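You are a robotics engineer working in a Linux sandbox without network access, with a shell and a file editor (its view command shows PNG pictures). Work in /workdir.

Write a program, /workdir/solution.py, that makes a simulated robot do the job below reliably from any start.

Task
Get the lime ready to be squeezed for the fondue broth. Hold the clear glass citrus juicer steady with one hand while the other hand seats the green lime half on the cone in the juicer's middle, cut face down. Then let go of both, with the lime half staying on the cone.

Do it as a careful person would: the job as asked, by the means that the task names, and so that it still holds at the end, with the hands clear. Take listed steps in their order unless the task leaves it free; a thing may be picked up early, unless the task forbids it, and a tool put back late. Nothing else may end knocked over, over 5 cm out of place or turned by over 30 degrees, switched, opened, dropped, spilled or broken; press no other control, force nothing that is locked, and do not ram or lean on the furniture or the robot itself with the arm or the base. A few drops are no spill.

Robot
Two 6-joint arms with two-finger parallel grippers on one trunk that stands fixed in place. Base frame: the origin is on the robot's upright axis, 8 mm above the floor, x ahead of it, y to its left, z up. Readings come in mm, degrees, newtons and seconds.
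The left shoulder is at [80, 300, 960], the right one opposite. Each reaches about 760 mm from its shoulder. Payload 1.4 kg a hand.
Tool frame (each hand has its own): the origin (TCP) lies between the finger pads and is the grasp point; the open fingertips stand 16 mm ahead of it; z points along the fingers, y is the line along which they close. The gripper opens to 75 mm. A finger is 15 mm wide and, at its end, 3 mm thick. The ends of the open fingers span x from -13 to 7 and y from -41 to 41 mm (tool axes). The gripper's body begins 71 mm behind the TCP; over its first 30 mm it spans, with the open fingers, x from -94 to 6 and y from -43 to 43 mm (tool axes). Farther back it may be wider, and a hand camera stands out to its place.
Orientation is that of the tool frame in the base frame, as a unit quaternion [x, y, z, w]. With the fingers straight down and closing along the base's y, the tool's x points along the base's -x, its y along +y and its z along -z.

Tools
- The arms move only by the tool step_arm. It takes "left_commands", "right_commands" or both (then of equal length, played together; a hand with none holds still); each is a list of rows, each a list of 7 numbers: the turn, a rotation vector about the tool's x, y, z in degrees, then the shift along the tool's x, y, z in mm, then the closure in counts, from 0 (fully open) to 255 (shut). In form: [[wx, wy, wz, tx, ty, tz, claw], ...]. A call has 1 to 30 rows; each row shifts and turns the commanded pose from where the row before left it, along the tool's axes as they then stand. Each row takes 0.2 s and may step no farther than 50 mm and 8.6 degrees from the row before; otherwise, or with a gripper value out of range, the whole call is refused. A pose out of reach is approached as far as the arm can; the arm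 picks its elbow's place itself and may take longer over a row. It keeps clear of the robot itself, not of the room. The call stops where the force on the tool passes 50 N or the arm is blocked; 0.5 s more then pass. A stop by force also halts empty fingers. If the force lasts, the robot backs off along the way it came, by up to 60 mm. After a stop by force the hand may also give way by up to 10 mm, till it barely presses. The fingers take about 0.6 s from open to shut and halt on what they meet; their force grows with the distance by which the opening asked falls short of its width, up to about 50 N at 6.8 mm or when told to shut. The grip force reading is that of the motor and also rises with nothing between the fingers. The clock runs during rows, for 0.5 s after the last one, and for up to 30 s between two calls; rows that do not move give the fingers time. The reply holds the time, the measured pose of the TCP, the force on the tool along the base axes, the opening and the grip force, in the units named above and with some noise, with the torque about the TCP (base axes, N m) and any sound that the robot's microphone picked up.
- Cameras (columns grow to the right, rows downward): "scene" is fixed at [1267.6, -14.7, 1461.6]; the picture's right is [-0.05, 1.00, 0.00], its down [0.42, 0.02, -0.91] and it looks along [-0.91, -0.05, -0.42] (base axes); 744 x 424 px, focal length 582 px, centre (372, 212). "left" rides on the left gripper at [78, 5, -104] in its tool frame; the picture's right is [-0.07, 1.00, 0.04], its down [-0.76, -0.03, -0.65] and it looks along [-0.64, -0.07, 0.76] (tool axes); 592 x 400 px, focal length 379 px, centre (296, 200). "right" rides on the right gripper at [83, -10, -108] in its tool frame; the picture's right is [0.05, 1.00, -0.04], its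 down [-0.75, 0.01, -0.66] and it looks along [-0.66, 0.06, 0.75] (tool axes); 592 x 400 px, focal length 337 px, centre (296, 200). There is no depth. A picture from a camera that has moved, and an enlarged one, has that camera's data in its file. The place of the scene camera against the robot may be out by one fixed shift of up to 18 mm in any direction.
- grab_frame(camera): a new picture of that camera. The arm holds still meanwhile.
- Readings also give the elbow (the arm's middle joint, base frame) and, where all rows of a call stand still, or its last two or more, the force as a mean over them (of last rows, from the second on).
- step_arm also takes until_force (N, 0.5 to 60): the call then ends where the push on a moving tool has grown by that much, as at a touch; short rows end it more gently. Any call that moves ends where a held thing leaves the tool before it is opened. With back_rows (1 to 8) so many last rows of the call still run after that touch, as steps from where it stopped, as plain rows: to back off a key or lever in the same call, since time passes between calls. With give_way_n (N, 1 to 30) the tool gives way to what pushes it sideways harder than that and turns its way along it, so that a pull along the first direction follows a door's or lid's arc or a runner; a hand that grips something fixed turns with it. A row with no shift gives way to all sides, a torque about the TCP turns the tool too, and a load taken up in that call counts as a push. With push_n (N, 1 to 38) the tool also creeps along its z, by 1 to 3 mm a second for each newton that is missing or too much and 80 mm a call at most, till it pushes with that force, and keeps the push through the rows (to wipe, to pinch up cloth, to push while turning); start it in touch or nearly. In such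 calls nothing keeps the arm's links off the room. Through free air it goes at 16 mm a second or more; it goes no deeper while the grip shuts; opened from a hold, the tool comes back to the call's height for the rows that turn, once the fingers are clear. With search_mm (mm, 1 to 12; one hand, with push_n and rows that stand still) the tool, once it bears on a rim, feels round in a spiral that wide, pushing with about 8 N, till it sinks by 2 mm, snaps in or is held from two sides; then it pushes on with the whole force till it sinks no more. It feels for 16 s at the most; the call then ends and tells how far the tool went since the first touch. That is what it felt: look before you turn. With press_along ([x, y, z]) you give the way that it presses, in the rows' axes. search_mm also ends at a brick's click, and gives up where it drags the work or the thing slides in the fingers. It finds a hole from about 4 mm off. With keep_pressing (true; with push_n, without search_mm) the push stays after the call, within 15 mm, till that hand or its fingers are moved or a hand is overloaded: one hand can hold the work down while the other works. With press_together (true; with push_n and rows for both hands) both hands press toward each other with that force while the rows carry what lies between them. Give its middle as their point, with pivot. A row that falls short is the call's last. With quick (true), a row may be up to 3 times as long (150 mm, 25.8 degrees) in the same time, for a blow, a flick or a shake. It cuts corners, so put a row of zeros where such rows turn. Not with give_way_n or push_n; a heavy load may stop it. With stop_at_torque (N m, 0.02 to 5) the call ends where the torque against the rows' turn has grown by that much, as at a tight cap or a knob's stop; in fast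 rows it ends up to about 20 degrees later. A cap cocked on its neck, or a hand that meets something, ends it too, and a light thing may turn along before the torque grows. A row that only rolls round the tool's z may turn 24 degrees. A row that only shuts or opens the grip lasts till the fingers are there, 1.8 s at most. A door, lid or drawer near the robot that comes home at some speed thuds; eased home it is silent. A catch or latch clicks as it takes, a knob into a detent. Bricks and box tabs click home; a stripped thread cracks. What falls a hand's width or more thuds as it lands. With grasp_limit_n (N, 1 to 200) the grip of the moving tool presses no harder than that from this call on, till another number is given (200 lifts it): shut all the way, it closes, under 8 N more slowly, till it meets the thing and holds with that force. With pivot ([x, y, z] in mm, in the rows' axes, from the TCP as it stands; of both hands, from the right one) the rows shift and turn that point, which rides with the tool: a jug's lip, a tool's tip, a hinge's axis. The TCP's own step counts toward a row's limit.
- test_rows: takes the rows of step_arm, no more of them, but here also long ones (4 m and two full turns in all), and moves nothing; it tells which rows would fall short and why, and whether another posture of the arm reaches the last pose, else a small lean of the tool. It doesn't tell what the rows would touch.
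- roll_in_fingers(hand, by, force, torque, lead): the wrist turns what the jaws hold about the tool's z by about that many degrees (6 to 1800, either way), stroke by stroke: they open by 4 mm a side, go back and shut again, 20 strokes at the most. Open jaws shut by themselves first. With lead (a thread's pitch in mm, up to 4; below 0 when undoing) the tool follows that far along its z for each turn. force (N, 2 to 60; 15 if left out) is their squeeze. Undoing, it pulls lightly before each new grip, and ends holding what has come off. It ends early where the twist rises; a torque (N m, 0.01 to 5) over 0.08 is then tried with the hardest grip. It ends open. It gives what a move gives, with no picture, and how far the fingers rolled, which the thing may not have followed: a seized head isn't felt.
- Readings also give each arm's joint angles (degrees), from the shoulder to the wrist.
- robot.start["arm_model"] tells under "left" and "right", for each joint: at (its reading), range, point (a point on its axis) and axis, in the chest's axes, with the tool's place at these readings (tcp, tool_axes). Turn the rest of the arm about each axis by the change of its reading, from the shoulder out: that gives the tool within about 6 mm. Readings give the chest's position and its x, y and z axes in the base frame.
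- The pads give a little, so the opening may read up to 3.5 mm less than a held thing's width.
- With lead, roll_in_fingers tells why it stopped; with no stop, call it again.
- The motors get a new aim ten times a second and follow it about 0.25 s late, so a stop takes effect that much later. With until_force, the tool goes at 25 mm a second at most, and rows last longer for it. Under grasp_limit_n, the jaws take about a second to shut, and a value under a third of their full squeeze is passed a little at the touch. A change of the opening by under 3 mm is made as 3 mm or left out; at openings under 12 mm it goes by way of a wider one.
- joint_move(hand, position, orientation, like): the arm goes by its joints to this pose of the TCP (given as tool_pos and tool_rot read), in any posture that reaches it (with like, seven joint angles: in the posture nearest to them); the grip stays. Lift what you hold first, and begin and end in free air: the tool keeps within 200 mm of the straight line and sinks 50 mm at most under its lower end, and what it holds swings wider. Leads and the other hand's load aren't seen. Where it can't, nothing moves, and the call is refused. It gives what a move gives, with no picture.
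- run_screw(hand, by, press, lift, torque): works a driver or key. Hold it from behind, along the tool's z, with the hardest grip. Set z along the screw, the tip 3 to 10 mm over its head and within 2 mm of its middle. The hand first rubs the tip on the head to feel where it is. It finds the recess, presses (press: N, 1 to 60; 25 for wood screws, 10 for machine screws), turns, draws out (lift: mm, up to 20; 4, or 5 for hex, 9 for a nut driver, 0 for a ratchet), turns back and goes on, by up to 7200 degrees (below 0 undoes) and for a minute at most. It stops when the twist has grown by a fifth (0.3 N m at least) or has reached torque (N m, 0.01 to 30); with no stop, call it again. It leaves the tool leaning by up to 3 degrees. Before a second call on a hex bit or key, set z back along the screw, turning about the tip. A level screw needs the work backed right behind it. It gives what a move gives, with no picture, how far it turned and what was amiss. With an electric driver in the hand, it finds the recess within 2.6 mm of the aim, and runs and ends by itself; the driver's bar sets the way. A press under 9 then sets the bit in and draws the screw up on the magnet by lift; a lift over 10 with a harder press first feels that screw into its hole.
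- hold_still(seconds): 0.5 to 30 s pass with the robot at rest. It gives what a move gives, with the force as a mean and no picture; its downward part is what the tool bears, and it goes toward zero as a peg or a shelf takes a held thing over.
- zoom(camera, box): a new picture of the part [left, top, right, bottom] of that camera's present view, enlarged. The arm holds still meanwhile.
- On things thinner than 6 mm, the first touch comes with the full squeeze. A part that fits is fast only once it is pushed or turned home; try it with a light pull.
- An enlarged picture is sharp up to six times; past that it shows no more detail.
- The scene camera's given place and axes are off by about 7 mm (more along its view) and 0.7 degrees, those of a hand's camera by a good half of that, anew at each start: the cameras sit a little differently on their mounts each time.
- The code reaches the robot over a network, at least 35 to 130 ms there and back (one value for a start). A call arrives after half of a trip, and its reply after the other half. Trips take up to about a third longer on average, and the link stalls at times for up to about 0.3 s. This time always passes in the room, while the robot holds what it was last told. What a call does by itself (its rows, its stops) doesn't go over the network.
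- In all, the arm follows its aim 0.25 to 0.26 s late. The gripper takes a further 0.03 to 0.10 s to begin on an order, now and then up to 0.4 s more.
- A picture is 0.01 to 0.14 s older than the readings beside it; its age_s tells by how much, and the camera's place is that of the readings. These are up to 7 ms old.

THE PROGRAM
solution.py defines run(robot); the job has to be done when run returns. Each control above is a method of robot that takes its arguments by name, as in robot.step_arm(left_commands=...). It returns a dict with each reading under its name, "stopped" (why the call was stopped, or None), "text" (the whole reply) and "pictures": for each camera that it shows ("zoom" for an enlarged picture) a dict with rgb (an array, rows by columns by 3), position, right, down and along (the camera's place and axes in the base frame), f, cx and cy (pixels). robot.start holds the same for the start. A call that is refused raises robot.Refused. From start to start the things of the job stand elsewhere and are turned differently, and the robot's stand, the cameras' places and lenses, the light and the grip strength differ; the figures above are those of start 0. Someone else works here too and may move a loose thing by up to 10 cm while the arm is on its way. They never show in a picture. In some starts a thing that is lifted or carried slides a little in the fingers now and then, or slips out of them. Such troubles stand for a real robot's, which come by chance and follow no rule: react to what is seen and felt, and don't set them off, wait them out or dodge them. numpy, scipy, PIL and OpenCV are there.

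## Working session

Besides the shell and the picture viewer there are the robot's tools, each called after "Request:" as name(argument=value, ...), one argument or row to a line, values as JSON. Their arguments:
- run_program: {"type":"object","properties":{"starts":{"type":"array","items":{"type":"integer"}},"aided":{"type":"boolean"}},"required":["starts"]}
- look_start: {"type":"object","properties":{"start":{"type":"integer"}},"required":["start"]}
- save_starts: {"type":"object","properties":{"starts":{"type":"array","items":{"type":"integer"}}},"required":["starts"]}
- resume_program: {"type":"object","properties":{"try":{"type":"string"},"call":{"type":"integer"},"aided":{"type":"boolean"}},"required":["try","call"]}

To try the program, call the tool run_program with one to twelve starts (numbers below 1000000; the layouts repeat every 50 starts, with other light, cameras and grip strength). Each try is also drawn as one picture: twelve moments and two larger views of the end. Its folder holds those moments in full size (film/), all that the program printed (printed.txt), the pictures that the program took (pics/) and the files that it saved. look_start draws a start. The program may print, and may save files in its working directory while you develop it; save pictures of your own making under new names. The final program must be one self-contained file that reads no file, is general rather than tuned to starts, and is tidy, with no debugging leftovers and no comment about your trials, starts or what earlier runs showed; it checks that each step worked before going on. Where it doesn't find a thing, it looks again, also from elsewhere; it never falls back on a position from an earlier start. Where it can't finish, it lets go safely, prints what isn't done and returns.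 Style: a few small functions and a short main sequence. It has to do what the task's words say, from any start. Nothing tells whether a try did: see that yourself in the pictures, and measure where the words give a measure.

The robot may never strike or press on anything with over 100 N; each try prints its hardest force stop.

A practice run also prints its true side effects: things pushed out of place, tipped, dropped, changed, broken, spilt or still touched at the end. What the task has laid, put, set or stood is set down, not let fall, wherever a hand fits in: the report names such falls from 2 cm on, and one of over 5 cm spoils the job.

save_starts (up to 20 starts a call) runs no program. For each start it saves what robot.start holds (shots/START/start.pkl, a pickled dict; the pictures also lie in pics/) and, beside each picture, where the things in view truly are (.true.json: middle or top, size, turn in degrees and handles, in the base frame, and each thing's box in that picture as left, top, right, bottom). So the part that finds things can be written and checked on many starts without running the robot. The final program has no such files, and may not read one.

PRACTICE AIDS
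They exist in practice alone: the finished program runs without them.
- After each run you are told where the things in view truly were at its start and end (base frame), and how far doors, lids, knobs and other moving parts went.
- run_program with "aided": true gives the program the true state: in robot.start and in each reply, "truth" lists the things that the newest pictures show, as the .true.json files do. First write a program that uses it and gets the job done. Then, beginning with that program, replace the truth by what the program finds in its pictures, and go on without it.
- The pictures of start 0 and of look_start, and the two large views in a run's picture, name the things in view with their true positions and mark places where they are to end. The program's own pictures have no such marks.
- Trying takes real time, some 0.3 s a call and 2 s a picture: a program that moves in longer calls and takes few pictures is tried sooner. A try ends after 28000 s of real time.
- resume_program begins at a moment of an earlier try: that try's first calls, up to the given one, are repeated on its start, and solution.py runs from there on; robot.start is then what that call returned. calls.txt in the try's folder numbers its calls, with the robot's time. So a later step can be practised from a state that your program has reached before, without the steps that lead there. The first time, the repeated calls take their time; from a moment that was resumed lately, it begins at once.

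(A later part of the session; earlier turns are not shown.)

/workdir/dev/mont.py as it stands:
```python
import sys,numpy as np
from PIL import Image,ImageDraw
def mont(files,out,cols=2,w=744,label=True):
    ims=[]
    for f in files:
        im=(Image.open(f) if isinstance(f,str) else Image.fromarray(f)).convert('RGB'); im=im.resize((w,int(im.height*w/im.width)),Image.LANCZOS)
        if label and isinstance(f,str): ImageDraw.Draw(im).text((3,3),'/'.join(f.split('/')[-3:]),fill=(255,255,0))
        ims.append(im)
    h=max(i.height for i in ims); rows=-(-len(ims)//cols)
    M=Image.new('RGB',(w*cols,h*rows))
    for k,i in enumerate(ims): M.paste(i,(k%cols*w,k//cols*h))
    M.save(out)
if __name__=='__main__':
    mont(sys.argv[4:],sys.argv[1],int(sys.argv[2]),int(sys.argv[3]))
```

Request:
run_program(
  starts=[80,83,133,183,169,109,130,122,106,108,123,126],
  aided=true,
)

```text
start 80: the program ran to its end; ended at 250 s after 150 calls; force stops 0; side effects: none; picture: runs/041_start80/film.png
truly, at the start (base frame, mm): glass citrus juicer middle [472.0, 142.0, 889.0], turned 89.0 degrees; lime half middle [527.0, -138.0, 880.0], turned 129.0 degrees; juicer cone top [481.0, 142.0, 891.0], turned -132.0 degrees; four zone key middle [398.0, 375.0, 869.0], slid to -0.0 (shut 0.0, open 1.0); wooden spoon middle [468.0, -416.0, 872.0], turned -7.0 degrees; three zone key middle [399.0, 419.0, 869.0], slid to -0.0 (shut 0.0, open 1.0); two zone key middle [400.0, 462.0, 869.0], slid to -0.0 (shut 0.0, open 1.0); lemongrass stalk middle [635.0, -294.0, 869.0], turned -7.0 degrees; lemongrass stalk middle [643.0, -259.0, 869.0], turned -7.0 degrees; curry jar middle [553.0, 363.0, 917.0], turned 106.0 degrees; small garnish bowl middle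 [652.0, -361.0, 882.0], turned -91.0 degrees; lid middle [553.0, 363.0, 960.0], turned 106.0 degrees; fondue pot middle [484.0, -633.0, 915.0], turned -71.0 degrees; top utensil unit drawer middle [545.0, 29.0, 748.0], slid to 0.0 (shut 0.0, open 458.0); kitchen scale middle [707.0, -540.0, 873.0], turned -91.0 degrees; spring onion middle [661.0, 73.0, 894.0], turned -88.0 degrees
truly, at the end (base frame, mm): glass citrus juicer middle [476.0, 146.0, 889.0], turned 90.0 degrees; lime half middle [486.0, 147.0, 906.0], turned 174.0 degrees; juicer cone top [486.0, 146.0, 891.0], turned -131.0 degrees; lid middle [553.0, 363.0, 960.0], turned 106.0 degrees; curry jar middle [553.0, 363.0, 917.0], turned 106.0 degrees; four zone key middle [398.0, 375.0, 869.0], slid to -0.0 (shut 0.0, open 1.0); three zone key middle [399.0, 419.0, 869.0], slid to -0.0 (shut 0.0, open 1.0); two zone key middle [400.0, 462.0, 869.0], slid to -0.0 (shut 0.0, open 1.0); wooden spoon middle [468.0, -416.0, 872.0], turned -7.0 degrees
truly, parts that move: four zone key slides from 0 (shut) to 1 (open) mm: -0 at the start, -0 to -0 on the way, -0 at the end; three zone key slides from 0 (shut) to 1 (open) mm: -0 at the start, -0 to -0 on the way, -0 at the end; two zone key slides from 0 (shut) to 1 (open) mm: -0 at the start, -0 to -0 on the way, -0 at the end; top utensil unit drawer slides from 0 (shut) to 458 (open) mm: 0 at the start, 0 to 0 on the way, 0 at the end; spring onion leaf turns from -70 (shut) to 70 (open) degrees: 0 at the start, 0 to 0 on the way, 0 at the end; spring onion leaf turns from -70 (shut) to 70 (open) degrees: 0 at the start, 0 to 0 on the way, 0 at the end; spring onion leaf turns from -70 (shut) to 70 (open) degrees: 0 at the start, 0 to 0 on the way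, 0 at the end; second utensil unit drawer slides from 0 (shut) to 458 (open) mm: 0 at the start, 0 to 0 on the way, 0 at the end
The lime half sits on the cone.

start 83: the program ran to its end; ended at 521 s after 264 calls; force stops 0; side effects: none; picture: runs/041_start83/film.png
truly, at the start (base frame, mm): glass citrus juicer middle [754.0, 121.0, 988.0], turned 172.0 degrees; lime half middle [666.0, -166.0, 978.0], turned 108.0 degrees; juicer cone top [755.0, 132.0, 991.0], turned -49.0 degrees; cumin jar middle [596.0, 269.0, 1015.0], turned -126.0 degrees; lid middle [596.0, 269.0, 1063.0], turned -126.0 degrees; four zone key middle [621.0, 458.0, 966.0], slid to -0.0 (shut 0.0, open 2.0); wooden spoon middle [696.0, -425.0, 969.0], turned -7.0 degrees; measuring jug middle [710.0, 439.0, 1045.0], turned -24.0 degrees; chilli sauce bottle middle [609.0, -12.0, 1058.0], turned -100.0 degrees; store cupboard door middle [559.0, -505.0, 541.0], turned to 0.0 degrees (shut 0.0, open 108.0); lid middle [609.0, -12.0, 1150.0], turned -100.0 degrees
truly, at the end (base frame, mm): glass citrus juicer middle [754.0, 121.0, 988.0], turned 171.0 degrees; lime half middle [756.0, 132.0, 1008.0], turned 125.0 degrees; juicer cone top [755.0, 132.0, 991.0], turned -50.0 degrees; lid middle [596.0, 269.0, 1063.0], turned -126.0 degrees; cumin jar middle [596.0, 269.0, 1015.0], turned -126.0 degrees; four zone key middle [621.0, 458.0, 966.0], slid to -0.0 (shut 0.0, open 2.0); lid middle [608.0, -12.0, 1150.0], turned -98.0 degrees; measuring jug middle [710.0, 439.0, 1045.0], turned -24.0 degrees; chilli sauce bottle middle [608.0, -12.0, 1058.0], turned -98.0 degrees; wooden spoon middle [696.0, -425.0, 969.0], turned -7.0 degrees
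truly, parts that move: four zone key slides from 0 (shut) to 2 (open) mm: -0 at the start, -0 to -0 on the way, -0 at the end; store cupboard door turns from 0 (shut) to 108 (open) degrees: 0 at the start, 0 to 0 on the way, 0 at the end; top utensil unit drawer slides from 0 (shut) to 511 (open) mm: 0 at the start, 0 to 0 on the way, 0 at the end; spring onion leaf turns from -70 (shut) to 70 (open) degrees: 0 at the start, 0 to 0 on the way, 0 at the end; spring onion leaf turns from -70 (shut) to 70 (open) degrees: 0 at the start, 0 to 0 on the way, 0 at the end; spring onion leaf turns from -70 (shut) to 70 (open) degrees: -0.1 at the start, -0.1 to -0.1 on the way, -0.1 at the end; spring onion leaf turns from -70 (shut) to 70 (open) degrees: -0.1 at the start, -0.1 to -0.1 on the way, -0.1 at the end; spring onion leaf turns from -70 (shut) to 70 (open) degrees: 0 at the start, 0 to 0 on the way, 0 at the end
The lime half sits on the cone.

start 133: the program ran to its end; ended at 831 s after 411 calls; force stops 0; side effects: lime half tipped; lime half on the floor; lime half was dropped, not set down; picture: runs/041_start133/film.png
truly, at the start (base frame, mm): glass citrus juicer middle [754.0, 121.0, 988.0], turned 172.0 degrees; lime half middle [666.0, -166.0, 978.0], turned 108.0 degrees; juicer cone top [755.0, 132.0, 991.0], turned -49.0 degrees; cumin jar middle [596.0, 269.0, 1015.0], turned -126.0 degrees; lid middle [596.0, 269.0, 1063.0], turned -126.0 degrees; measuring jug middle [710.0, 439.0, 1045.0], turned -24.0 degrees; chilli sauce bottle middle [609.0, -12.0, 1058.0], turned -100.0 degrees; store cupboard door middle [559.0, -505.0, 541.0], turned to 0.0 degrees (shut 0.0, open 108.0); lid middle [609.0, -12.0, 1150.0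], turned -100.0 degrees
truly, at the end (base frame, mm): glass citrus juicer middle [754.0, 121.0, 988.0], turned 172.0 degrees; lime half middle [587.0, 299.0, 10.0], turned 105.0 degrees; juicer cone top [755.0, 132.0, 991.0], turned -49.0 degrees; lid middle [596.0, 269.0, 1063.0], turned -126.0 degrees; cumin jar middle [596.0, 269.0, 1015.0], turned -126.0 degrees; lid middle [609.0, -12.0, 1150.0], turned -100.0 degrees; measuring jug middle [710.0, 439.0, 1045.0], turned -24.0 degrees; chilli sauce bottle middle [609.0, -12.0, 1058.0], turned -100.0 degrees; wooden spoon middle [696.0, -425.0, 969.0], turned -7.0 degrees
truly, parts that move: store cupboard door turns from 0 (shut) to 108 (open) degrees: 0 at the start, 0 to 0 on the way, 0 at the end; spring onion leaf turns from -70 (shut) to 70 (open) degrees: 0 at the start, 0 to 0 on the way, 0 at the end; top utensil unit drawer slides from 0 (shut) to 511 (open) mm: 0 at the start, 0 to 0 on the way, 0 at the end; spring onion leaf turns from -70 (shut) to 70 (open) degrees: 0 at the start, 0 to 0 on the way, 0 at the end; spring onion leaf turns from -70 (shut) to 70 (open) degrees: -0.1 at the start, -0.1 to -0.1 on the way, -0.1 at the end; spring onion leaf turns from -70 (shut) to 70 (open) degrees: -0.1 at the start, -0.1 to -0.1 on the way, -0.1 at the end; spring onion leaf turns from -70 (shut) to 70 (open) degrees: 0 at the start, 0 to 0 on the way, 0 at the end; second utensil unit drawer slides from 0 (shut) to 511 (open) mm: 0 at the start, 0 to 0 on the way, 0 at the end
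Not done: the lime half isn't seated on the cone: the lime half can't be made out from close by

start 183: the program ran to its end; ended at 706 s after 374 calls; force stops 0; side effects: lime half tipped; lime half was dropped, not set down; picture: runs/041_start183/film.png
truly, at the start (base frame, mm): glass citrus juicer middle [754.0, 121.0, 988.0], turned 172.0 degrees; lime half middle [666.0, -166.0, 978.0], turned 108.0 degrees; juicer cone top [755.0, 132.0, 991.0], turned -49.0 degrees; cumin jar middle [596.0, 269.0, 1015.0], turned -126.0 degrees; lid middle [596.0, 269.0, 1063.0], turned -126.0 degrees; wooden spoon middle [696.0, -425.0, 969.0], turned -7.0 degrees; measuring jug middle [710.0, 439.0, 1045.0], turned -24.0 degrees; chilli sauce bottle middle [609.0, -12.0, 1058.0], turned -100.0 degrees; store cupboard door middle [559.0, -505.0, 541.0], turned to 0.0 degrees (shut 0.0, open 108.0); lid middle [609.0, -12.0, 1150.0], turned -100.0 degrees
truly, at the end (base frame, mm): glass citrus juicer middle [754.0, 121.0, 988.0], turned 171.0 degrees; lime half middle [668.0, 302.0, 979.0], turned -100.0 degrees; juicer cone top [755.0, 132.0, 991.0], turned -50.0 degrees; lid middle [596.0, 269.0, 1063.0], turned -126.0 degrees; cumin jar middle [596.0, 269.0, 1015.0], turned -126.0 degrees; lid middle [609.0, -12.0, 1150.0], turned -100.0 degrees; measuring jug middle [710.0, 439.0, 1045.0], turned -24.0 degrees; wooden spoon middle [696.0, -425.0, 969.0], turned -7.0 degrees; chilli sauce bottle middle [609.0, -12.0, 1058.0], turned -100.0 degrees
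truly, parts that move: store cupboard door turns from 0 (shut) to 108 (open) degrees: 0 at the start, 0 to 0 on the way, 0 at the end; top utensil unit drawer slides from 0 (shut) to 511 (open) mm: 0 at the start, 0 to 0 on the way, 0 at the end; spring onion leaf turns from -70 (shut) to 70 (open) degrees: 0 at the start, 0 to 0 on the way, 0 at the end; spring onion leaf turns from -70 (shut) to 70 (open) degrees: 0 at the start, 0 to 0 on the way, 0 at the end; spring onion leaf turns from -70 (shut) to 70 (open) degrees: -0.1 at the start, -0.1 to -0.1 on the way, -0.1 at the end; spring onion leaf turns from -70 (shut) to 70 (open) degrees: -0.1 at the start, -0.1 to -0.1 on the way, -0.1 at the end; spring onion leaf turns from -70 (shut) to 70 (open) degrees: 0 at the start, 0 to 0 on the way, 0 at the end; four zone key slides from 0 (shut) to 2 (open) mm: -0 at the start, -0 to -0 on the way, -0 at the end
Not done: the lime half isn't seated on the cone: the lime half can't be made out from close by

start 169: the program ran to its end; ended at 293 s after 178 calls; force stops 0; side effects: none; picture: runs/041_start169/film.png
truly, at the start (base frame, mm): glass citrus juicer middle [720.0, 78.0, 1002.0], turned 122.0 degrees; lime half middle [719.0, -99.0, 992.0], turned 138.0 degrees; juicer cone top [729.0, 83.0, 1005.0], turned -99.0 degrees; wooden spoon middle [767.0, -415.0, 984.0], turned -1.0 degrees
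truly, at the end (base frame, mm): glass citrus juicer middle [723.0, 79.0, 1002.0], turned 121.0 degrees; lime half middle [733.0, 85.0, 1022.0], turned 99.0 degrees; juicer cone top [732.0, 85.0, 1005.0], turned -100.0 degrees
truly, parts that move: four zone key slides from 0 (shut) to 2 (open) mm: -0 at the start, -0 to -0 on the way, -0 at the end; three zone key slides from 0 (shut) to 2 (open) mm: -0 at the start, -0 to -0 on the way, -0 at the end; top utensil unit drawer slides from 0 (shut) to 511 (open) mm: 0 at the start, 0 to 0 on the way, 0 at the end; spring onion leaf turns from -70 (shut) to 70 (open) degrees: 0 at the start, 0 to 0 on the way, 0 at the end; spring onion leaf turns from -70 (shut) to 70 (open) degrees: 0 at the start, 0 to 0 on the way, 0 at the end; spring onion leaf turns from -70 (shut) to 70 (open) degrees: -0.1 at the start, -0.1 to -0.1 on the way, -0.1 at the end; spring onion leaf turns from -70 (shut) to 70 (open) degrees: -0.1 at the start, -0.1 to -0.1 on the way, -0.1 at the end; spring onion leaf turns from -70 (shut) to 70 (open) degrees: -0.1 at the start, -0.1 to -0.1 on the way, -0.1 at the end
The lime half sits on the cone.

start 109: the program ran to its end; ended at 481 s after 281 calls; force stops 0; side effects: none; picture: runs/041_start109/film.png
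truly, at the start (base frame, mm): glass citrus juicer middle [665.0, 102.0, 1000.0], turned -96.0 degrees; lime half middle [594.0, -95.0, 990.0], turned 113.0 degrees; juicer cone top [655.0, 104.0, 1003.0], turned 43.0 degrees; wooden spoon middle [656.0, -349.0, 981.0], turned -30.0 degrees; four zone key middle [614.0, 522.0, 978.0], slid to -0.0 (shut 0.0, open 2.0); three zone key middle [615.0, 570.0, 978.0], slid to -0.0 (shut 0.0, open 2.0); store cupboard door middle [545.0, -436.0, 555.0], turned to 0.0 degrees (shut 0.0, open 108.0); top utensil unit drawer middle [773.0, 136.0, 843.0], slid to 0.0 (shut 0.0, open 508.0); chilli sauce bottle middle [778.0, 336.0, 1078.0], turned -157.0 degrees
truly, at the end (base frame, mm): glass citrus juicer middle [655.0, 112.0, 1000.0], turned -70.0 degrees; lime half middle [647.0, 108.0, 1019.0], turned 64.0 degrees; juicer cone top [646.0, 109.0, 1003.0], turned 69.0 degrees; wooden spoon middle [656.0, -349.0, 981.0], turned -30.0 degrees; four zone key middle [614.0, 522.0, 978.0], slid to -0.0 (shut 0.0, open 2.0); lid middle [778.0, 336.0, 1177.0], turned -157.0 degrees; three zone key middle [615.0, 570.0, 978.0], slid to -0.0 (shut 0.0, open 2.0); chilli sauce bottle middle [778.0, 336.0, 1078.0], turned -157.0 degrees
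truly, parts that move: four zone key slides from 0 (shut) to 2 (open) mm: -0 at the start, -0 to -0 on the way, -0 at the end; three zone key slides from 0 (shut) to 2 (open) mm: -0 at the start, -0 to -0 on the way, -0 at the end; store cupboard door turns from 0 (shut) to 108 (open) degrees: 0 at the start, 0 to 0 on the way, 0 at the end; top utensil unit drawer slides from 0 (shut) to 508 (open) mm: 0 at the start, 0 to 0 on the way, 0 at the end; spring onion leaf turns from -70 (shut) to 70 (open) degrees: 0 at the start, 0 to 0 on the way, 0 at the end; spring onion leaf turns from -70 (shut) to 70 (open) degrees: 0 at the start, 0 to 0 on the way, 0 at the end; spring onion leaf turns from -70 (shut) to 70 (open) degrees: 0 at the start, 0 to 0 on the way, 0 at the end; second utensil unit drawer slides from 0 (shut) to 508 (open) mm: 0 at the start, 0 to 0 on the way, 0 at the end
The lime half sits on the cone.

start 130: the program ran to its end; ended at 234 s after 149 calls; force stops 0; side effects: none; picture: runs/041_start130/film.png
truly, at the start (base frame, mm): glass citrus juicer middle [472.0, 142.0, 889.0], turned 89.0 degrees; lime half middle [527.0, -138.0, 880.0], turned 129.0 degrees; juicer cone top [481.0, 142.0, 891.0], turned -132.0 degrees; four zone key middle [398.0, 375.0, 869.0], slid to -0.0 (shut 0.0, open 1.0); wooden spoon middle [468.0, -416.0, 872.0], turned -7.0 degrees; three zone key middle [399.0, 419.0, 869.0], slid to -0.0 (shut 0.0, open 1.0); two zone key middle [400.0, 462.0, 869.0], slid to -0.0 (shut 0.0, open 1.0); one zone key middle [400.0, 505.0, 869.0], slid to -0.0 (shut 0.0, open 1.0); lemongrass stalk middle [635.0, -294.0, 869.0], turned -7.0 degrees; lemongrass stalk middle [643.0, -259.0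, 869.0], turned -7.0 degrees; spring onion slice middle [645.0, -364.0, 873.0], turned -1.0 degrees; curry jar middle [553.0, 363.0, 917.0], turned 106.0 degrees; small garnish bowl middle [652.0, -361.0, 882.0], turned -91.0 degrees; lid middle [553.0, 363.0, 960.0], turned 106.0 degrees; top utensil unit drawer middle [545.0, 29.0, 748.0], slid to 0.0 (shut 0.0, open 458.0); spring onion middle [661.0, 73.0, 894.0], turned -88.0 degrees
truly, at the end (base frame, mm): glass citrus juicer middle [475.0, 145.0, 889.0], turned 89.0 degrees; lime half middle [484.0, 145.0, 906.0], turned 177.0 degrees; juicer cone top [484.0, 145.0, 891.0], turned -132.0 degrees; lid middle [553.0, 363.0, 960.0], turned 106.0 degrees; curry jar middle [553.0, 363.0, 917.0], turned 106.0 degrees; four zone key middle [398.0, 375.0, 869.0], slid to -0.0 (shut 0.0, open 1.0); three zone key middle [399.0, 419.0, 869.0], slid to -0.0 (shut 0.0, open 1.0); wooden spoon middle [468.0, -416.0, 872.0], turned -7.0 degrees; one zone key middle [400.0, 505.0, 869.0], slid to -0.0 (shut 0.0, open 1.0)
truly, parts that move: four zone key slides from 0 (shut) to 1 (open) mm: -0 at the start, -0 to -0 on the way, -0 at the end; three zone key slides from 0 (shut) to 1 (open) mm: -0 at the start, -0 to -0 on the way, -0 at the end; two zone key slides from 0 (shut) to 1 (open) mm: -0 at the start, -0 to -0 on the way, -0 at the end; one zone key slides from 0 (shut) to 1 (open) mm: -0 at the start, -0 to -0 on the way, -0 at the end; top utensil unit drawer slides from 0 (shut) to 458 (open) mm: 0 at the start, 0 to 0 on the way, 0 at the end; store cupboard door turns from 0 (shut) to 108 (open) degrees: 0 at the start, 0 to 0 on the way, 0 at the end; spring onion leaf turns from -70 (shut) to 70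 (open) degrees: 0 at the start, 0 to 0 on the way, 0 at the end; spring onion leaf turns from -70 (shut) to 70 (open) degrees: 0 at the start, 0 to 0 on the way, 0 at the end
The lime half sits on the cone.

start 122: the program ran to its end; ended at 338 s after 191 calls; force stops 0; side effects: lime half tipped; picture: runs/041_start122/film.png
truly, at the start (base frame, mm): glass citrus juicer middle [595.0, 226.0, 995.0], turned -61.0 degrees; lime half middle [679.0, 10.0, 985.0], turned 48.0 degrees; juicer cone top [586.0, 222.0, 998.0], turned 78.0 degrees; wooden spoon middle [608.0, -395.0, 976.0], turned -9.0 degrees; funnel middle [627.0, 508.0, 1038.0], turned 34.0 degrees; store cupboard door middle [469.0, -470.0, 548.0], turned to 0.0 degrees (shut 0.0, open 108.0)
truly, at the end (base frame, mm): glass citrus juicer middle [595.0, 226.0, 995.0], turned -61.0 degrees; lime half middle [645.0, 104.0, 985.0], turned -1.0 degrees; juicer cone top [586.0, 222.0, 998.0], turned 78.0 degrees; wooden spoon middle [608.0, -395.0, 976.0], turned -9.0 degrees; funnel middle [627.0, 508.0, 1038.0], turned 34.0 degrees; fondue pot middle [618.0, -637.0, 1024.0], turned -73.0 degrees
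truly, parts that move: store cupboard door turns from 0 (shut) to 108 (open) degrees: 0 at the start, 0 to 0 on the way, 0 at the end; spring onion leaf turns from -70 (shut) to 70 (open) degrees: 0 at the start, 0 to 0 on the way, 0 at the end; spring onion leaf turns from -70 (shut) to 70 (open) degrees: 0 at the start, 0 to 0 on the way, 0 at the end; top utensil unit drawer slides from 0 (shut) to 510 (open) mm: 0 at the start, 0 to 0 on the way, 0 at the end; spring onion leaf turns from -70 (shut) to 70 (open) degrees: -0.1 at the start, -0.1 to -0.1 on the way, -0.1 at the end; spring onion leaf turns from -70 (shut) to 70 (open) degrees: -0.1 at the start, -0.1 to -0.1 on the way, -0.1 at the end; spring onion leaf turns from -70 (shut) to 70 (open) degrees: -0.1 at the start, -0.1 to -0.1 on the way, -0.1 at the end; spring onion leaf turns from -70 (shut) to 70 (open) degrees: 0 at the start, 0 to 0 on the way, 0 at the end
Not done: the lime half isn't seated on the cone: it has fallen over, and neither hand can right it

start 106: the program ran to its end; ended at 400 s after 213 calls; force stops 0; side effects: something was spilt; picture: runs/041_start106/film.png
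truly, at the start (base frame, mm): glass citrus juicer middle [537.0, 282.0, 966.0], turned 8.0 degrees; lime half middle [589.0, -146.0, 957.0], turned 102.0 degrees; juicer cone top [538.0, 272.0, 969.0], turned 147.0 degrees; four zone key middle [532.0, 527.0, 945.0], slid to -0.0 (shut 0.0, open 2.0); fondue pot middle [555.0, -564.0, 994.0], turned -75.0 degrees; lid middle [498.0, -213.0, 1038.0], turned -137.0 degrees; curry jar middle [498.0, -213.0, 992.0], turned -137.0 degrees; wooden spoon middle [553.0, -330.0, 948.0], turned -11.0 degrees
truly, at the end (base frame, mm): glass citrus juicer middle [536.0, 282.0, 966.0], turned 8.0 degrees; lime half middle [537.0, 272.0, 985.0], turned 107.0 degrees; juicer cone top [538.0, 272.0, 969.0], turned 147.0 degrees; lid middle [498.0, -213.0, 1038.0], turned -137.0 degrees; curry jar middle [498.0, -213.0, 992.0], turned -137.0 degrees; wooden spoon middle [553.0, -330.0, 948.0], turned -11.0 degrees; four zone key middle [532.0, 527.0, 945.0], slid to -0.0 (shut 0.0, open 2.0); fondue pot middle [555.0, -564.0, 994.0], turned -75.0 degrees
truly, parts that move: four zone key slides from 0 (shut) to 2 (open) mm: -0 at the start, -0 to -0 on the way, -0 at the end; top utensil unit drawer slides from 0 (shut) to 494 (open) mm: 0 at the start, 0 to 0 on the way, 0 at the end; kitchen scale tare button slides from 0 (shut) to 2 (open) mm: -0 at the start, -0 to -0 on the way, -0 at the end; second utensil unit drawer slides from 0 (shut) to 494 (open) mm: 0 at the start, 0 to 0 on the way, 0 at the end; spring onion leaf turns from -70 (shut) to 70 (open) degrees: 0 at the start, 0 to 0 on the way, 0 at the end; spring onion leaf turns from -70 (shut) to 70 (open) degrees: 0 at the start, 0 to 0 on the way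, 0 at the end; spring onion leaf turns from -70 (shut) to 70 (open) degrees: 0 at the start, 0 to 0 on the way, 0 at the end; three zone key slides from 0 (shut) to 2 (open) mm: -0 at the start, -0 to -0 on the way, -0 at the end
The lime half sits on the cone.

start 108: the program ran to its end; ended at 407 s after 216 calls; force stops 0; side effects: none; picture: runs/041_start108/film.png
truly, at the start (base frame, mm): glass citrus juicer middle [611.0, 163.0, 989.0], turned -19.0 degrees; lime half middle [646.0, -183.0, 979.0], turned 70.0 degrees; juicer cone top [607.0, 153.0, 992.0], turned 120.0 degrees; four zone key middle [534.0, 415.0, 967.0], slid to -0.0 (shut 0.0, open 2.0); paprika jar middle [591.0, -333.0, 1015.0], turned -40.0 degrees; lid middle [591.0, -333.0, 1063.0], turned -40.0 degrees; one zone key middle [527.0, 559.0, 967.0], slid to -0.0 (shut 0.0, open 2.0); soy sauce bottle middle [604.0, 421.0, 1061.0], turned -87.0 degrees; lid middle [604.0, 421.0, 1150.0], turned -87.0 degrees; wooden spoon middle [667.0, -453.0, 970.0], turned -3.0 degrees
truly, at the end (base frame, mm): glass citrus juicer middle [611.0, 160.0, 989.0], turned -20.0 degrees; lime half middle [608.0, 150.0, 1009.0], turned 46.0 degrees; juicer cone top [608.0, 150.0, 992.0], turned 119.0 degrees; lid middle [604.0, 421.0, 1150.0], turned -87.0 degrees; lid middle [591.0, -333.0, 1063.0], turned -40.0 degrees; soy sauce bottle middle [604.0, 421.0, 1061.0], turned -87.0 degrees; paprika jar middle [591.0, -333.0, 1015.0], turned -40.0 degrees; four zone key middle [534.0, 415.0, 967.0], slid to -0.0 (shut 0.0, open 2.0); one zone key middle [527.0, 559.0, 967.0], slid to -0.0 (shut 0.0, open 2.0); lid middle [727.0, -90.0, 1147.0], turned -136.0 degrees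; wooden spoon middle [667.0, -453.0, 970.0], turned -3.0 degrees
truly, parts that move: four zone key slides from 0 (shut) to 2 (open) mm: -0 at the start, -0 to -0 on the way, -0 at the end; one zone key slides from 0 (shut) to 2 (open) mm: -0 at the start, -0 to -0 on the way, -0 at the end; three zone key slides from 0 (shut) to 2 (open) mm: -0 at the start, -0 to -0 on the way, -0 at the end; two zone key slides from 0 (shut) to 2 (open) mm: -0 at the start, -0 to -0 on the way, -0 at the end; top utensil unit drawer slides from 0 (shut) to 506 (open) mm: 0 at the start, 0 to 0 on the way, 0 at the end; spring onion leaf turns from -70 (shut) to 70 (open) degrees: 0 at the start, 0 to 0 on the way, 0 at the end; spring onion leaf turns from -70 (shut) to 70 (open) degrees: 0 at the start, 0 to 0 on the way, 0 at the end; spring onion leaf turns from -70 (shut) to 70 (open) degrees: 0 at the start, 0 to 0 on the way, 0 at the end
The lime half sits on the cone.

start 123: the program ran to its end; ended at 245 s after 155 calls; force stops 0; side effects: none; picture: runs/041_start123/film.png
truly, at the start (base frame, mm): glass citrus juicer middle [587.0, 141.0, 991.0], turned -6.0 degrees; lime half middle [574.0, -96.0, 981.0], turned 80.0 degrees; juicer cone top [586.0, 130.0, 994.0], turned 133.0 degrees; wooden spoon middle [653.0, -346.0, 973.0], turned -33.0 degrees; top utensil unit drawer middle [748.0, 163.0, 835.0], slid to 0.0 (shut 0.0, open 506.0); store cupboard door middle [537.0, -412.0, 548.0], turned to 0.0 degrees (shut 0.0, open 108.0); fondue pot middle [693.0, -571.0, 1019.0], turned -70.0 degrees; second utensil unit drawer middle [748.0, 163.0, 682.0], slid to 0.0 (shut 0.0, open 506.0)
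truly, at the end (base frame, mm): glass citrus juicer middle [592.0, 141.0, 991.0], turned -8.0 degrees; lime half middle [591.0, 130.0, 1010.0], turned 81.0 degrees; juicer cone top [591.0, 131.0, 994.0], turned 131.0 degrees; wooden spoon middle [653.0, -346.0, 973.0], turned -33.0 degrees
truly, parts that move: top utensil unit drawer slides from 0 (shut) to 506 (open) mm: 0 at the start, 0 to 0 on the way, 0 at the end; store cupboard door turns from 0 (shut) to 108 (open) degrees: 0 at the start, 0 to 0 on the way, 0 at the end; second utensil unit drawer slides from 0 (shut) to 506 (open) mm: 0 at the start, 0 to 0 on the way, 0 at the end; four zone key slides from 0 (shut) to 2 (open) mm: -0 at the start, -0 to -0 on the way, -0 at the end; spring onion leaf turns from -70 (shut) to 70 (open) degrees: 0 at the start, 0 to 0 on the way, 0 at the end; spring onion leaf turns from -70 (shut) to 70 (open) degrees: 0 at the start, 0 to 0 on the way, 0 at the end; spring onion leaf turns from -70 (shut) to 70 (open) degrees: -0.1 at the start, -0.1 to -0.1 on the way, -0.1 at the end; spring onion leaf turns from -70 (shut) to 70 (open) degrees: -0 at the start, -0 to -0 on the way, -0 at the end
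The lime half sits on the cone.

start 126: the program ran to its end; ended at 250 s after 157 calls; force stops 0; side effects: none; picture: runs/041_start126/film.png
truly, at the start (base frame, mm): glass citrus juicer middle [662.0, 61.0, 893.0], turned -174.0 degrees; lime half middle [673.0, -143.0, 885.0], turned -68.0 degrees; juicer cone top [661.0, 70.0, 896.0], turned -35.0 degrees; four zone key middle [621.0, 469.0, 874.0], slid to -0.0 (shut 0.0, open 1.0); cumin jar middle [704.0, 252.0, 917.0], turned -175.0 degrees; lid middle [704.0, 252.0, 960.0], turned -175.0 degrees; wooden spoon middle [726.0, -313.0, 877.0], turned -4.0 degrees; fondue pot middle [752.0, -528.0, 919.0], turned -68.0 degrees; top utensil unit drawer middle [782.0, 132.0, 753.0], slid to 0.0 (shut 0.0, open 455.0)
truly, at the end (base frame, mm): glass citrus juicer middle [666.0, 64.0, 893.0], turned -173.0 degrees; lime half middle [666.0, 74.0, 911.0], turned -34.0 degrees; juicer cone top [665.0, 73.0, 896.0], turned -34.0 degrees; lid middle [704.0, 252.0, 960.0], turned -175.0 degrees
truly, parts that move: four zone key slides from 0 (shut) to 1 (open) mm: -0 at the start, -0 to -0 on the way, -0 at the end; top utensil unit drawer slides from 0 (shut) to 455 (open) mm: 0 at the start, 0 to 0 on the way, 0 at the end; spring onion leaf turns from -70 (shut) to 70 (open) degrees: 0 at the start, 0 to 0 on the way, 0 at the end; spring onion leaf turns from -70 (shut) to 70 (open) degrees: 0 at the start, 0 to 0 on the way, 0 at the end; spring onion leaf turns from -70 (shut) to 70 (open) degrees: -0.1 at the start, -0.1 to -0.1 on the way, -0.1 at the end; spring onion leaf turns from -70 (shut) to 70 (open) degrees: -0.1 at the start, -0.1 to -0.1 on the way,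 -0.1 at the end; spring onion leaf turns from -70 (shut) to 70 (open) degrees: -0.1 at the start, -0.1 to -0.1 on the way, -0.1 at the end; spring onion leaf turns from -70 (shut) to 70 (open) degrees: 0 at the start, 0 to 0 on the way, 0 at the end
The lime half sits on the cone.
```

```bash
cd /workdir && cp -r src old/src_041; python3 dev/sum.py 041 133 183 122 106 109 108 | cut -c1-420
```

```text
== 041_start106 plan left cost 8.98 [ 586.3 -149.4] by [-30 -30]; 
  SLIDE@88 left tilt 54 slope -49 q4 -1 q5 -68 by [-30 -30] err [15.5 2.5 0.8]; lean 0/0; plan left cost 6.13 [ 570.7 -171.9] by [-110 70]; 
  SLIDE@120 left tilt 54 slope -53 q4 -1 q5 -78 by [-110 70] err [12.2 -8.3 0.5]; lean 0/0; 
  SHUT@162 l c0.02 t42 s0 w48.8 tcp-L -3,1,18 at -67,-382,0; H1(.27) -1,-1,0; H1(.48) 13,-6,-4; 
  HOLD@179 r True o70 t62 s30 up-2 w5.9 wait -5,61,62 Jt4; H2(.27) -1,0,-3; over -2,1,54 t1; over -1,1,40 t1; OPEN@192 l c0.29 t44 s0 -1,1,30 Jt0; OPEN@195 w6.7 F5.7 Jt0
== 041_start108 plan right cost 3.73 [ 646.8 -183.1] by [-110 -10]; 
  SLIDE@92 right tilt 62 slope 62 q4 -30 q5 110 by [-110 -10] err [ 7.6 -2.8 0.5]; lean 0/0; plan left cost 0.77 [ 544.8 -196.3] by [-10 110]; 
  SLIDE@122 left tilt 62 slope 62 q4 5 q5 89 by [-10 110] err [ 3.8 -7.6 -4.4]; lean 0/0; 
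  SHUT@169 l c0.02 t46 s0 w48.6 tcp-L -1,2,17 at -70,-249,0; H1(.33) 3,0,2; H1(.40) -21,-6,0; 
  HOLD@186 r True o70 t62 s26 up0 w5.8 wait -5,63,65 Jt0; H2(.35) 1,-2,0; over 1,2,60 t3; over 1,2,43 t2; OPEN@195 l c0.24 t48 s0 1,-1,31 Jt0; OPEN@198 w5.8 F6.1 Jt0
== 041_start109 
  SHUT@105 l c0.06 t54 s0 w48.8 tcp-L 4,4,13 at -63,-201,0; !! 108 step_arm {'stopped': 'stopped in row 15 (left hand): the held t; OPEN@110 w0.0 F14.7 Jt0; L2@123 None; lean 36/39; lean 37/39; over -20,-33,25 t39; 
  SHUT@170 l c0.47 t44 s-27 w49.8 tcp-L -6,0,11 at -21,-32,25; OPEN@185 l c0.12 t60 s0 -61,-202,1 Jt0; lean 0/0; 
  SHUT@231 l c0.07 t56 s0 w48.8 tcp-L 0,6,12 at -62,-203,0; H1(.38) -6,4,1; H1(.43) 13,-24,-3; !! 247 step_arm {'stopped': 'stopped in row 1 (right hand): the held t; 
  HOLD@248 r True o70 t62 s26 up-5 w6.9 wait 10,52,68 Jt2; H2(.30) 4,2,-1; over 3,-2,53 t1; over 4,-3,42 t12; OPEN@260 l c0.14 t56 s0 4,-4,33 Jt0; OPEN@263 w7.3 F6.5 Jt1; handle -28
== 041_start122 plan right cost 0.46 [674.7 7.9] by [-70 30]; 
  SLIDE@91 right tilt 62 slope 62 q4 1 q5 85 by [-70 30] err [16.1 -4.3 0.2]; lean 0/0; L2(.64) 8,2,3; 
  SHUT@133 l c0.04 t48 s0 w47.8 tcp-L 5,-6,24 at 37,-178,0; !! 136 step_arm {'stopped': 'stopped in row 12 (left hand): the held t; OPEN@138 w0.2 F0.0 Jt0; J2(.50) 8,0,-2; L2@151 None; L4(.63) 3,7,22; L2(.47) 15,3,13; lean 156/157; lean 201/157
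== 041_start133 F6@77 None; J12(.35) 14,0,-10; handle 70; plan right cost 6.22 [ 675.1 -168.2] by [-90 70]; L2(.89) 4,-2,-8; 
  SLIDE@93 right tilt 56 slope 56 q4 4 q5 90 by [-90 70] err [ 11.3 -11.5 7.9]; lean 0/0; plan right cost 4.09 [ 595.5 -103. ] by [-10 -30]; 
  SLIDE@122 right tilt 58 slope -58 q4 -5 q5 -84 by [-10 -30] err [-1.9 13. 6.4]; L2(.82) 3,-1,-7; lean 0/0; plan right cost 5.93 [ 587.8 -127. ] by [-10 30]; L2(.80) 3,1,-9; 
  SLIDE@152 right tilt 54 slope 54 q4 5 q5 89 by [-10 30] err [ 4.4 -19.6 9.3]; lean 0/0; plan right cost 4.02 [ 587.3 -109.1] by [-10 -30]; J2(.50) 11,-4,-6; handle 154; handle 142; 
  SHUT@195 l c0.94 t58 s0 w51.2 tcp-L 0,3,16 at -174,-249,0; H1@201 None; H1(.38) 16,1,1; settle@211 -24,23,84; 
  HOLD@213 r False o0 t88 s80 up105 w0.0 wait -63,82,115 Jt0; OPEN@214 w0.0 FNone Jt0; settle@228 0,0,-5; OPEN@230 l c0.61 t60 s4 -172,-251,2 Jt0; handle 142; lean 0/0; J2(.55) 12,-3,-6; handle 154; lean 0/0; plan right cost 2.92 [ 585.2 -114.4] by [-10 -30]; J2(.45) 13,-3,-10; 
  SHUT@320 l c1.67 t60 s0 w50.7 tcp-L 0,3,16 at -172,-253,0; H1(.36) -9,-16,10; H1(.40) 17,-6,3; 
  HOLD@338 r False o0 t88 s88 up15 w0.0 wait -87,119,117 Jt0; OPEN@339 w0.0 FNone Jt0; !! 341 step_arm {'right hand out of reach, approached as far as the ar; !! 343 step_arm {'left hand out of reach, approached as far as the arm; OPEN@344 l c978.53 t84 s35 -356,-27,91 Jt0; !! 345 step_arm {'heard': 'thud'}; L2@359 None; L4(.44) 68,-21,995; L2@377 None; L4(.44) 68,-26,996; L2@395 None; L4(.44) 67,-26,995
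== 041_start183 handle 66; plan right cost 2.76 [ 662.5 -169.9] by [-90 30]; 
  SLIDE@92 right tilt 60 slope 60 q4 5 q5 90 by [-90 30] err [11.8 -4.6 3.1]; lean 0/0; plan right cost 3.18 [ 589.2 -139.1] by [-10 30]; J2(.57) 0,-7,4; 
  SHUT@134 l c0.69 t60 s0 w49.1 tcp-L 1,1,14 at -168,-273,1; !! 137 step_arm {'stopped': 'stopped in row 7 (left hand): the held th; OPEN@139 w0.0 F0.1 Jt0; lean 0/0; J2(.61) 7,-4,-1; 
  SHUT@192 l c0.31 t60 s0 w49.5 tcp-L 1,2,14 at -171,-276,0; H1@198 None; H1(.43) 28,-20,0; settle@208 -21,24,82; 
  HOLD@210 r False o0 t86 s79 up98 w0.0 wait -66,125,110 Jt0; OPEN@211 w0.0 FNone Jt0; !! 215 step_arm {'stopped': 'stopped in row 10 (left hand): the held t; OPEN@216 w34.3 F0.0 Jt0; L2@230 None; lean 0/0; J2(.62) 8,-4,-4; 
  SHUT@285 l c0.26 t56 s0 w50.8 tcp-L 0,2,13 at -114,6,0; H1(.40) -14,-14,-5; H1(.47) 31,-24,3; 
  HOLD@300 r False o0 t84 s84 up9 w0.0 wait -90,117,122 Jt0; OPEN@301 w0.0 FNone Jt0; !! 306 step_arm {'stopped': 'stopped in row 12 (left hand): the held t; OPEN@307 w21.3 F0.0 Jt0; L2@321 None; L4@333 None; L1(.63) 59,-78,40; L2@340 None; L4@352 None; L1(.62) 59,-78,40; L2@359 None; L4@371 None; L1(.61) 58,-74,38
```

```bash
cd /workdir && awk '($1>=143 && $1<=197) || $1=="!!"' runs/041_start106/log.txt | grep -E "rim_pose|press_pose|right|Juicer 2 reach 40|handle" | cut -c1-190; echo; awk '($1>=209 && $1<=265) || $1=="!!"' runs/041_start109/log.txt | grep -E "rim_pose|press_pose|right|Juicer 2 reach 40|handle" | cut -c1-190; ls runs/041_start106/pics | grep zoom | tr '\n' ' ';  ls runs/041_start109/pics | grep zoom | tr '\n' ' '; cat dev/a3.py
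```

```text
149 locate Juicer 2 reach 40.0 0.54 [538.8 271.8 936.4  96.6] err [ 0.8 -0.2 -3.6 -0.2]
149 sight handle err -4
176 settle right err [-0.9 -0.6 -3.1] L-J [-5.  61.  61.5] tiltL 1 J [538. 272. 940.] 0
177 settle right err [-0.3 -0.8  0.1] L-J [-5.  61.  61.5] tiltL 1 J [538. 272. 940.] 0
178 shut right w 5.9 tcp-L [  17.6 -127.2  -25.6] L-J [-5.  61.  62.5] tiltL 1 J [538. 272. 939.] 4
179 hold_juicer right True open 70 tilt 62 slope 30 q4 -14 q5 41 over -2 w 5.9 L-J [-5.  61.  62.5] tiltL 1 J [538. 272. 939.] 4
195 before open right w 6.7 5.7 aim-pose [0.7 0.4 1. ] L-J [-1.   0.  28.5] tiltL 2 J [538. 272. 940.] 0
197 let_go right L-J [-1.   0.  28.5] tiltL 2 J [538. 272. 940.] 0

211 locate Juicer 2 reach 40.0 0.52 [656.7 103.5 972.4  99.2] err [-3.3  2.5 -0.6 -0.8]
211 sight handle err -2
211 rim_pose right cost 1.17 tilt 62 slope 26 q4 -6 q5 34
211 press_pose right cost 0.32 tilt 64 slope 64 q4 15 q5 83
218 locate Juicer 2 reach 40.0 0.51 [662.3 103.4 969.8  99.6] err [ 2.3  2.4 -3.2 -0.4]
218 sight handle err -2
240 settle right err [-0.9  1.1  0.7] L-J [-5. 61. 67.] tiltL 4 J [660. 101. 973.] 0
246 settle right err [-0.1 -0.5 -3.1] L-J [-13.  56.  67.] tiltL 4 J [668. 106. 973.] 0
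   !! 247 step_arm {'stopped': 'stopped in row 1 (right hand): the held thing left the tool; the commanded pose is now the measured one', 'stopped in row 1 (right hand)': 'the held thing lef
247 shut right w 6.9 tcp-L [  11.  -125.2  -37.1] L-J [10. 52. 68.] tiltL 5 J [645. 110. 971.] 2
248 hold_juicer right True open 70 tilt 62 slope 26 q4 -6 q5 34 over -5 w 6.9 L-J [10. 52. 68.] tiltL 5 J [645. 110. 971.] 2
263 before open right w 7.3 6.5 aim-pose [-1.2  1.8 -0.1] L-J [ 1. -1. 31.] tiltL 3 J [646. 109. 972.] 1
265 let_go right L-J [ 1. -1. 29.] tiltL 2 J [646. 109. 973.] 0
190_zoom.json 190_zoom.png 197_zoom.json 197_zoom.png 208_zoom.json 208_zoom.png 211_zoom.json 211_zoom.png 222_zoom.json 222_zoom.png 225_zoom.json 225_zoom.png 122_zoom.json 122_zoom.png 127_zoom.json 127_zoom.png 198_zoom.json 198_zoom.png 213_zoom.json 213_zoom.png 265_zoom.json 265_zoom.png 270_zoom.json 270_zoom.png 282_zoom.json 282_zoom.png 285_zoom.json 285_zoom.png 295_zoom.json 295_zoom.png 298_zoom.json 298_zoom.png """juicer pose changes over a run"""
import pickle,sys,glob,numpy as np
for pre in sys.argv[1:]:
  for d in sorted(glob.glob(f'runs/{pre}*')):
    o=[];last=None
    for n,(name,kw,r) in enumerate(pickle.load(open(d+'/calls.pkl','rb'))):
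        T={t['name']:t for t in r.get('truth',[])}
        if 'glass citrus juicer' in T and 'juicer cone' in T:
            J=T['glass citrus juicer'];s=np.array([*T['juicer cone']['top'][:2],J['yaw'],J['tilt']],int)
            if last is not None and abs(s-last).max()>1:
                h='left' if 'left_commands' in kw else 'right';o.append(f"{n}{h[0] if name=='step_arm' else ''}/w{r.get(h+'_grip_width',0):.0f}:"+','.join(map(str,s-last)))
            if last is None or abs(s-last).max()>1: last=s
    print(d[5:],*o)
```

```bash
cd /workdir && python3 dev/a3.py 033 037 039 040 041 | grep -v " $" | awk 'NF>1' | cut -c1-200; python3 dev/mont.py /tmp/m.png 2 700 runs/041_start106/pics/208_zoom.png runs/041_start106/pics/225_zoom.png runs/041_start109/pics/270_zoom.png runs/041_start109/pics/282_zoom.png
```

```text
033_start19 143r/w0:1,2,0,0 151l/w50:2,0,-1,0 153l/w74:-1,0,2,0
033_start22 140r/w6:-3,-5,2,0 153l/w49:3,0,-1,0
033_start6 139r/w8:-4,-7,5,3 144l/w46:0,1,0,-3 149l/w46:3,-2,-1,0
033_start9 205r/w70:2,1,0,0 211r/w6:-3,7,4,0
037_start50 166l/w5:2,-1,-1,0 180r/w50:2,2,1,0
037_start53 123r/w5:1,-1,2,0 134l/w44:-1,-2,1,0
037_start54 163r/w5:3,-2,-2,0 171l/w48:1,-2,0,0 172l/w48:2,-2,-1,0
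037_start55 164l/w5:-2,1,-3,0
037_start57 116l/w5:-2,2,-3,0
037_start58 178r/w6:-1,-4,-1,4 183l/w48:2,1,0,-4 191l/w71:0,2,0,0
037_start60 122r/w49:1,2,-1,0
037_start61 116l/w5:-2,0,-1,0
037_start62 117r/w5:-1,3,-2,0
037_start63 163l/w5:-2,-2,0,0
037_start64 143r/w26:-9,1,4,1
037_start65 117l/w4:2,-5,5,0
039_start56 155r/w8:-2,-3,0,0
039_start59 119r/w70:5,3,0,0 121r/w70:1,2,0,0 124r/w70:1,3,0,0 125r/w6:-20,2,21,0
039_start66 117l/w5:2,3,-1,0 129r/w43:3,3,1,0
039_start67 152l/w6:-2,4,-2,0
039_start68 173l/w5:-3,2,-4,1
039_start69 148r/w0:1,2,0,0 163l/w50:2,0,-1,0 165l/w74:-2,0,3,0
039_start72 150r/w4:-5,4,4,0 152r/w4:4,3,0,0 165l/w47:-7,4,3,0
039_start73 133r/w50:4,1,2,0
039_start75 172l/w5:1,3,-1,0
039_start76 120l/w6:-2,-2,-1,1
039_start84 171l/w26:0,3,-1,0
040_start119 157l/w50:6,2,-2,0 168r/w0:2,1,-1,0
040_start70 132r/w49:2,3,0,0
040_start71 120l/w4:-2,-3,0,0 122l/w4:3,-1,-3,0
040_start74 118l/w5:2,3,0,0
040_start77 148l/w4:1,3,0,0 160r/w48:8,7,2,0
040_start79 170l/w4:-1,2,-3,1
040_start80 127r/w41:6,6,1,0 131l/w29:1,2,0,0 132r/w41:-7,-26,-1,0
040_start81 118l/w5:4,-2,2,0
040_start83 347l/w50:2,-1,0,0
041_start106 178r/w6:0,0,0,4 183l/w49:-1,0,0,-4
041_start108 185r/w6:1,-2,0,0
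041_start109 169l/w75:5,-2,0,0 241r/w70:5,1,1,0 244r/w70:2,2,0,0 247r/w7:-22,5,25,2 259l/w48:1,-1,0,-2
041_start123 121r/w5:2,0,-2,0 123r/w6:2,2,1,0
041_start126 122l/w6:1,2,0,1 135r/w43:3,1,2,-1
041_start130 127r/w44:3,3,0,0
041_start169 146r/w0:1,2,0,0 157l/w50:4,-1,-3,0 159l/w74:-2,1,2,0
041_start80 119r/w40:2,0,1,0 128r/w40:3,4,0,0
```

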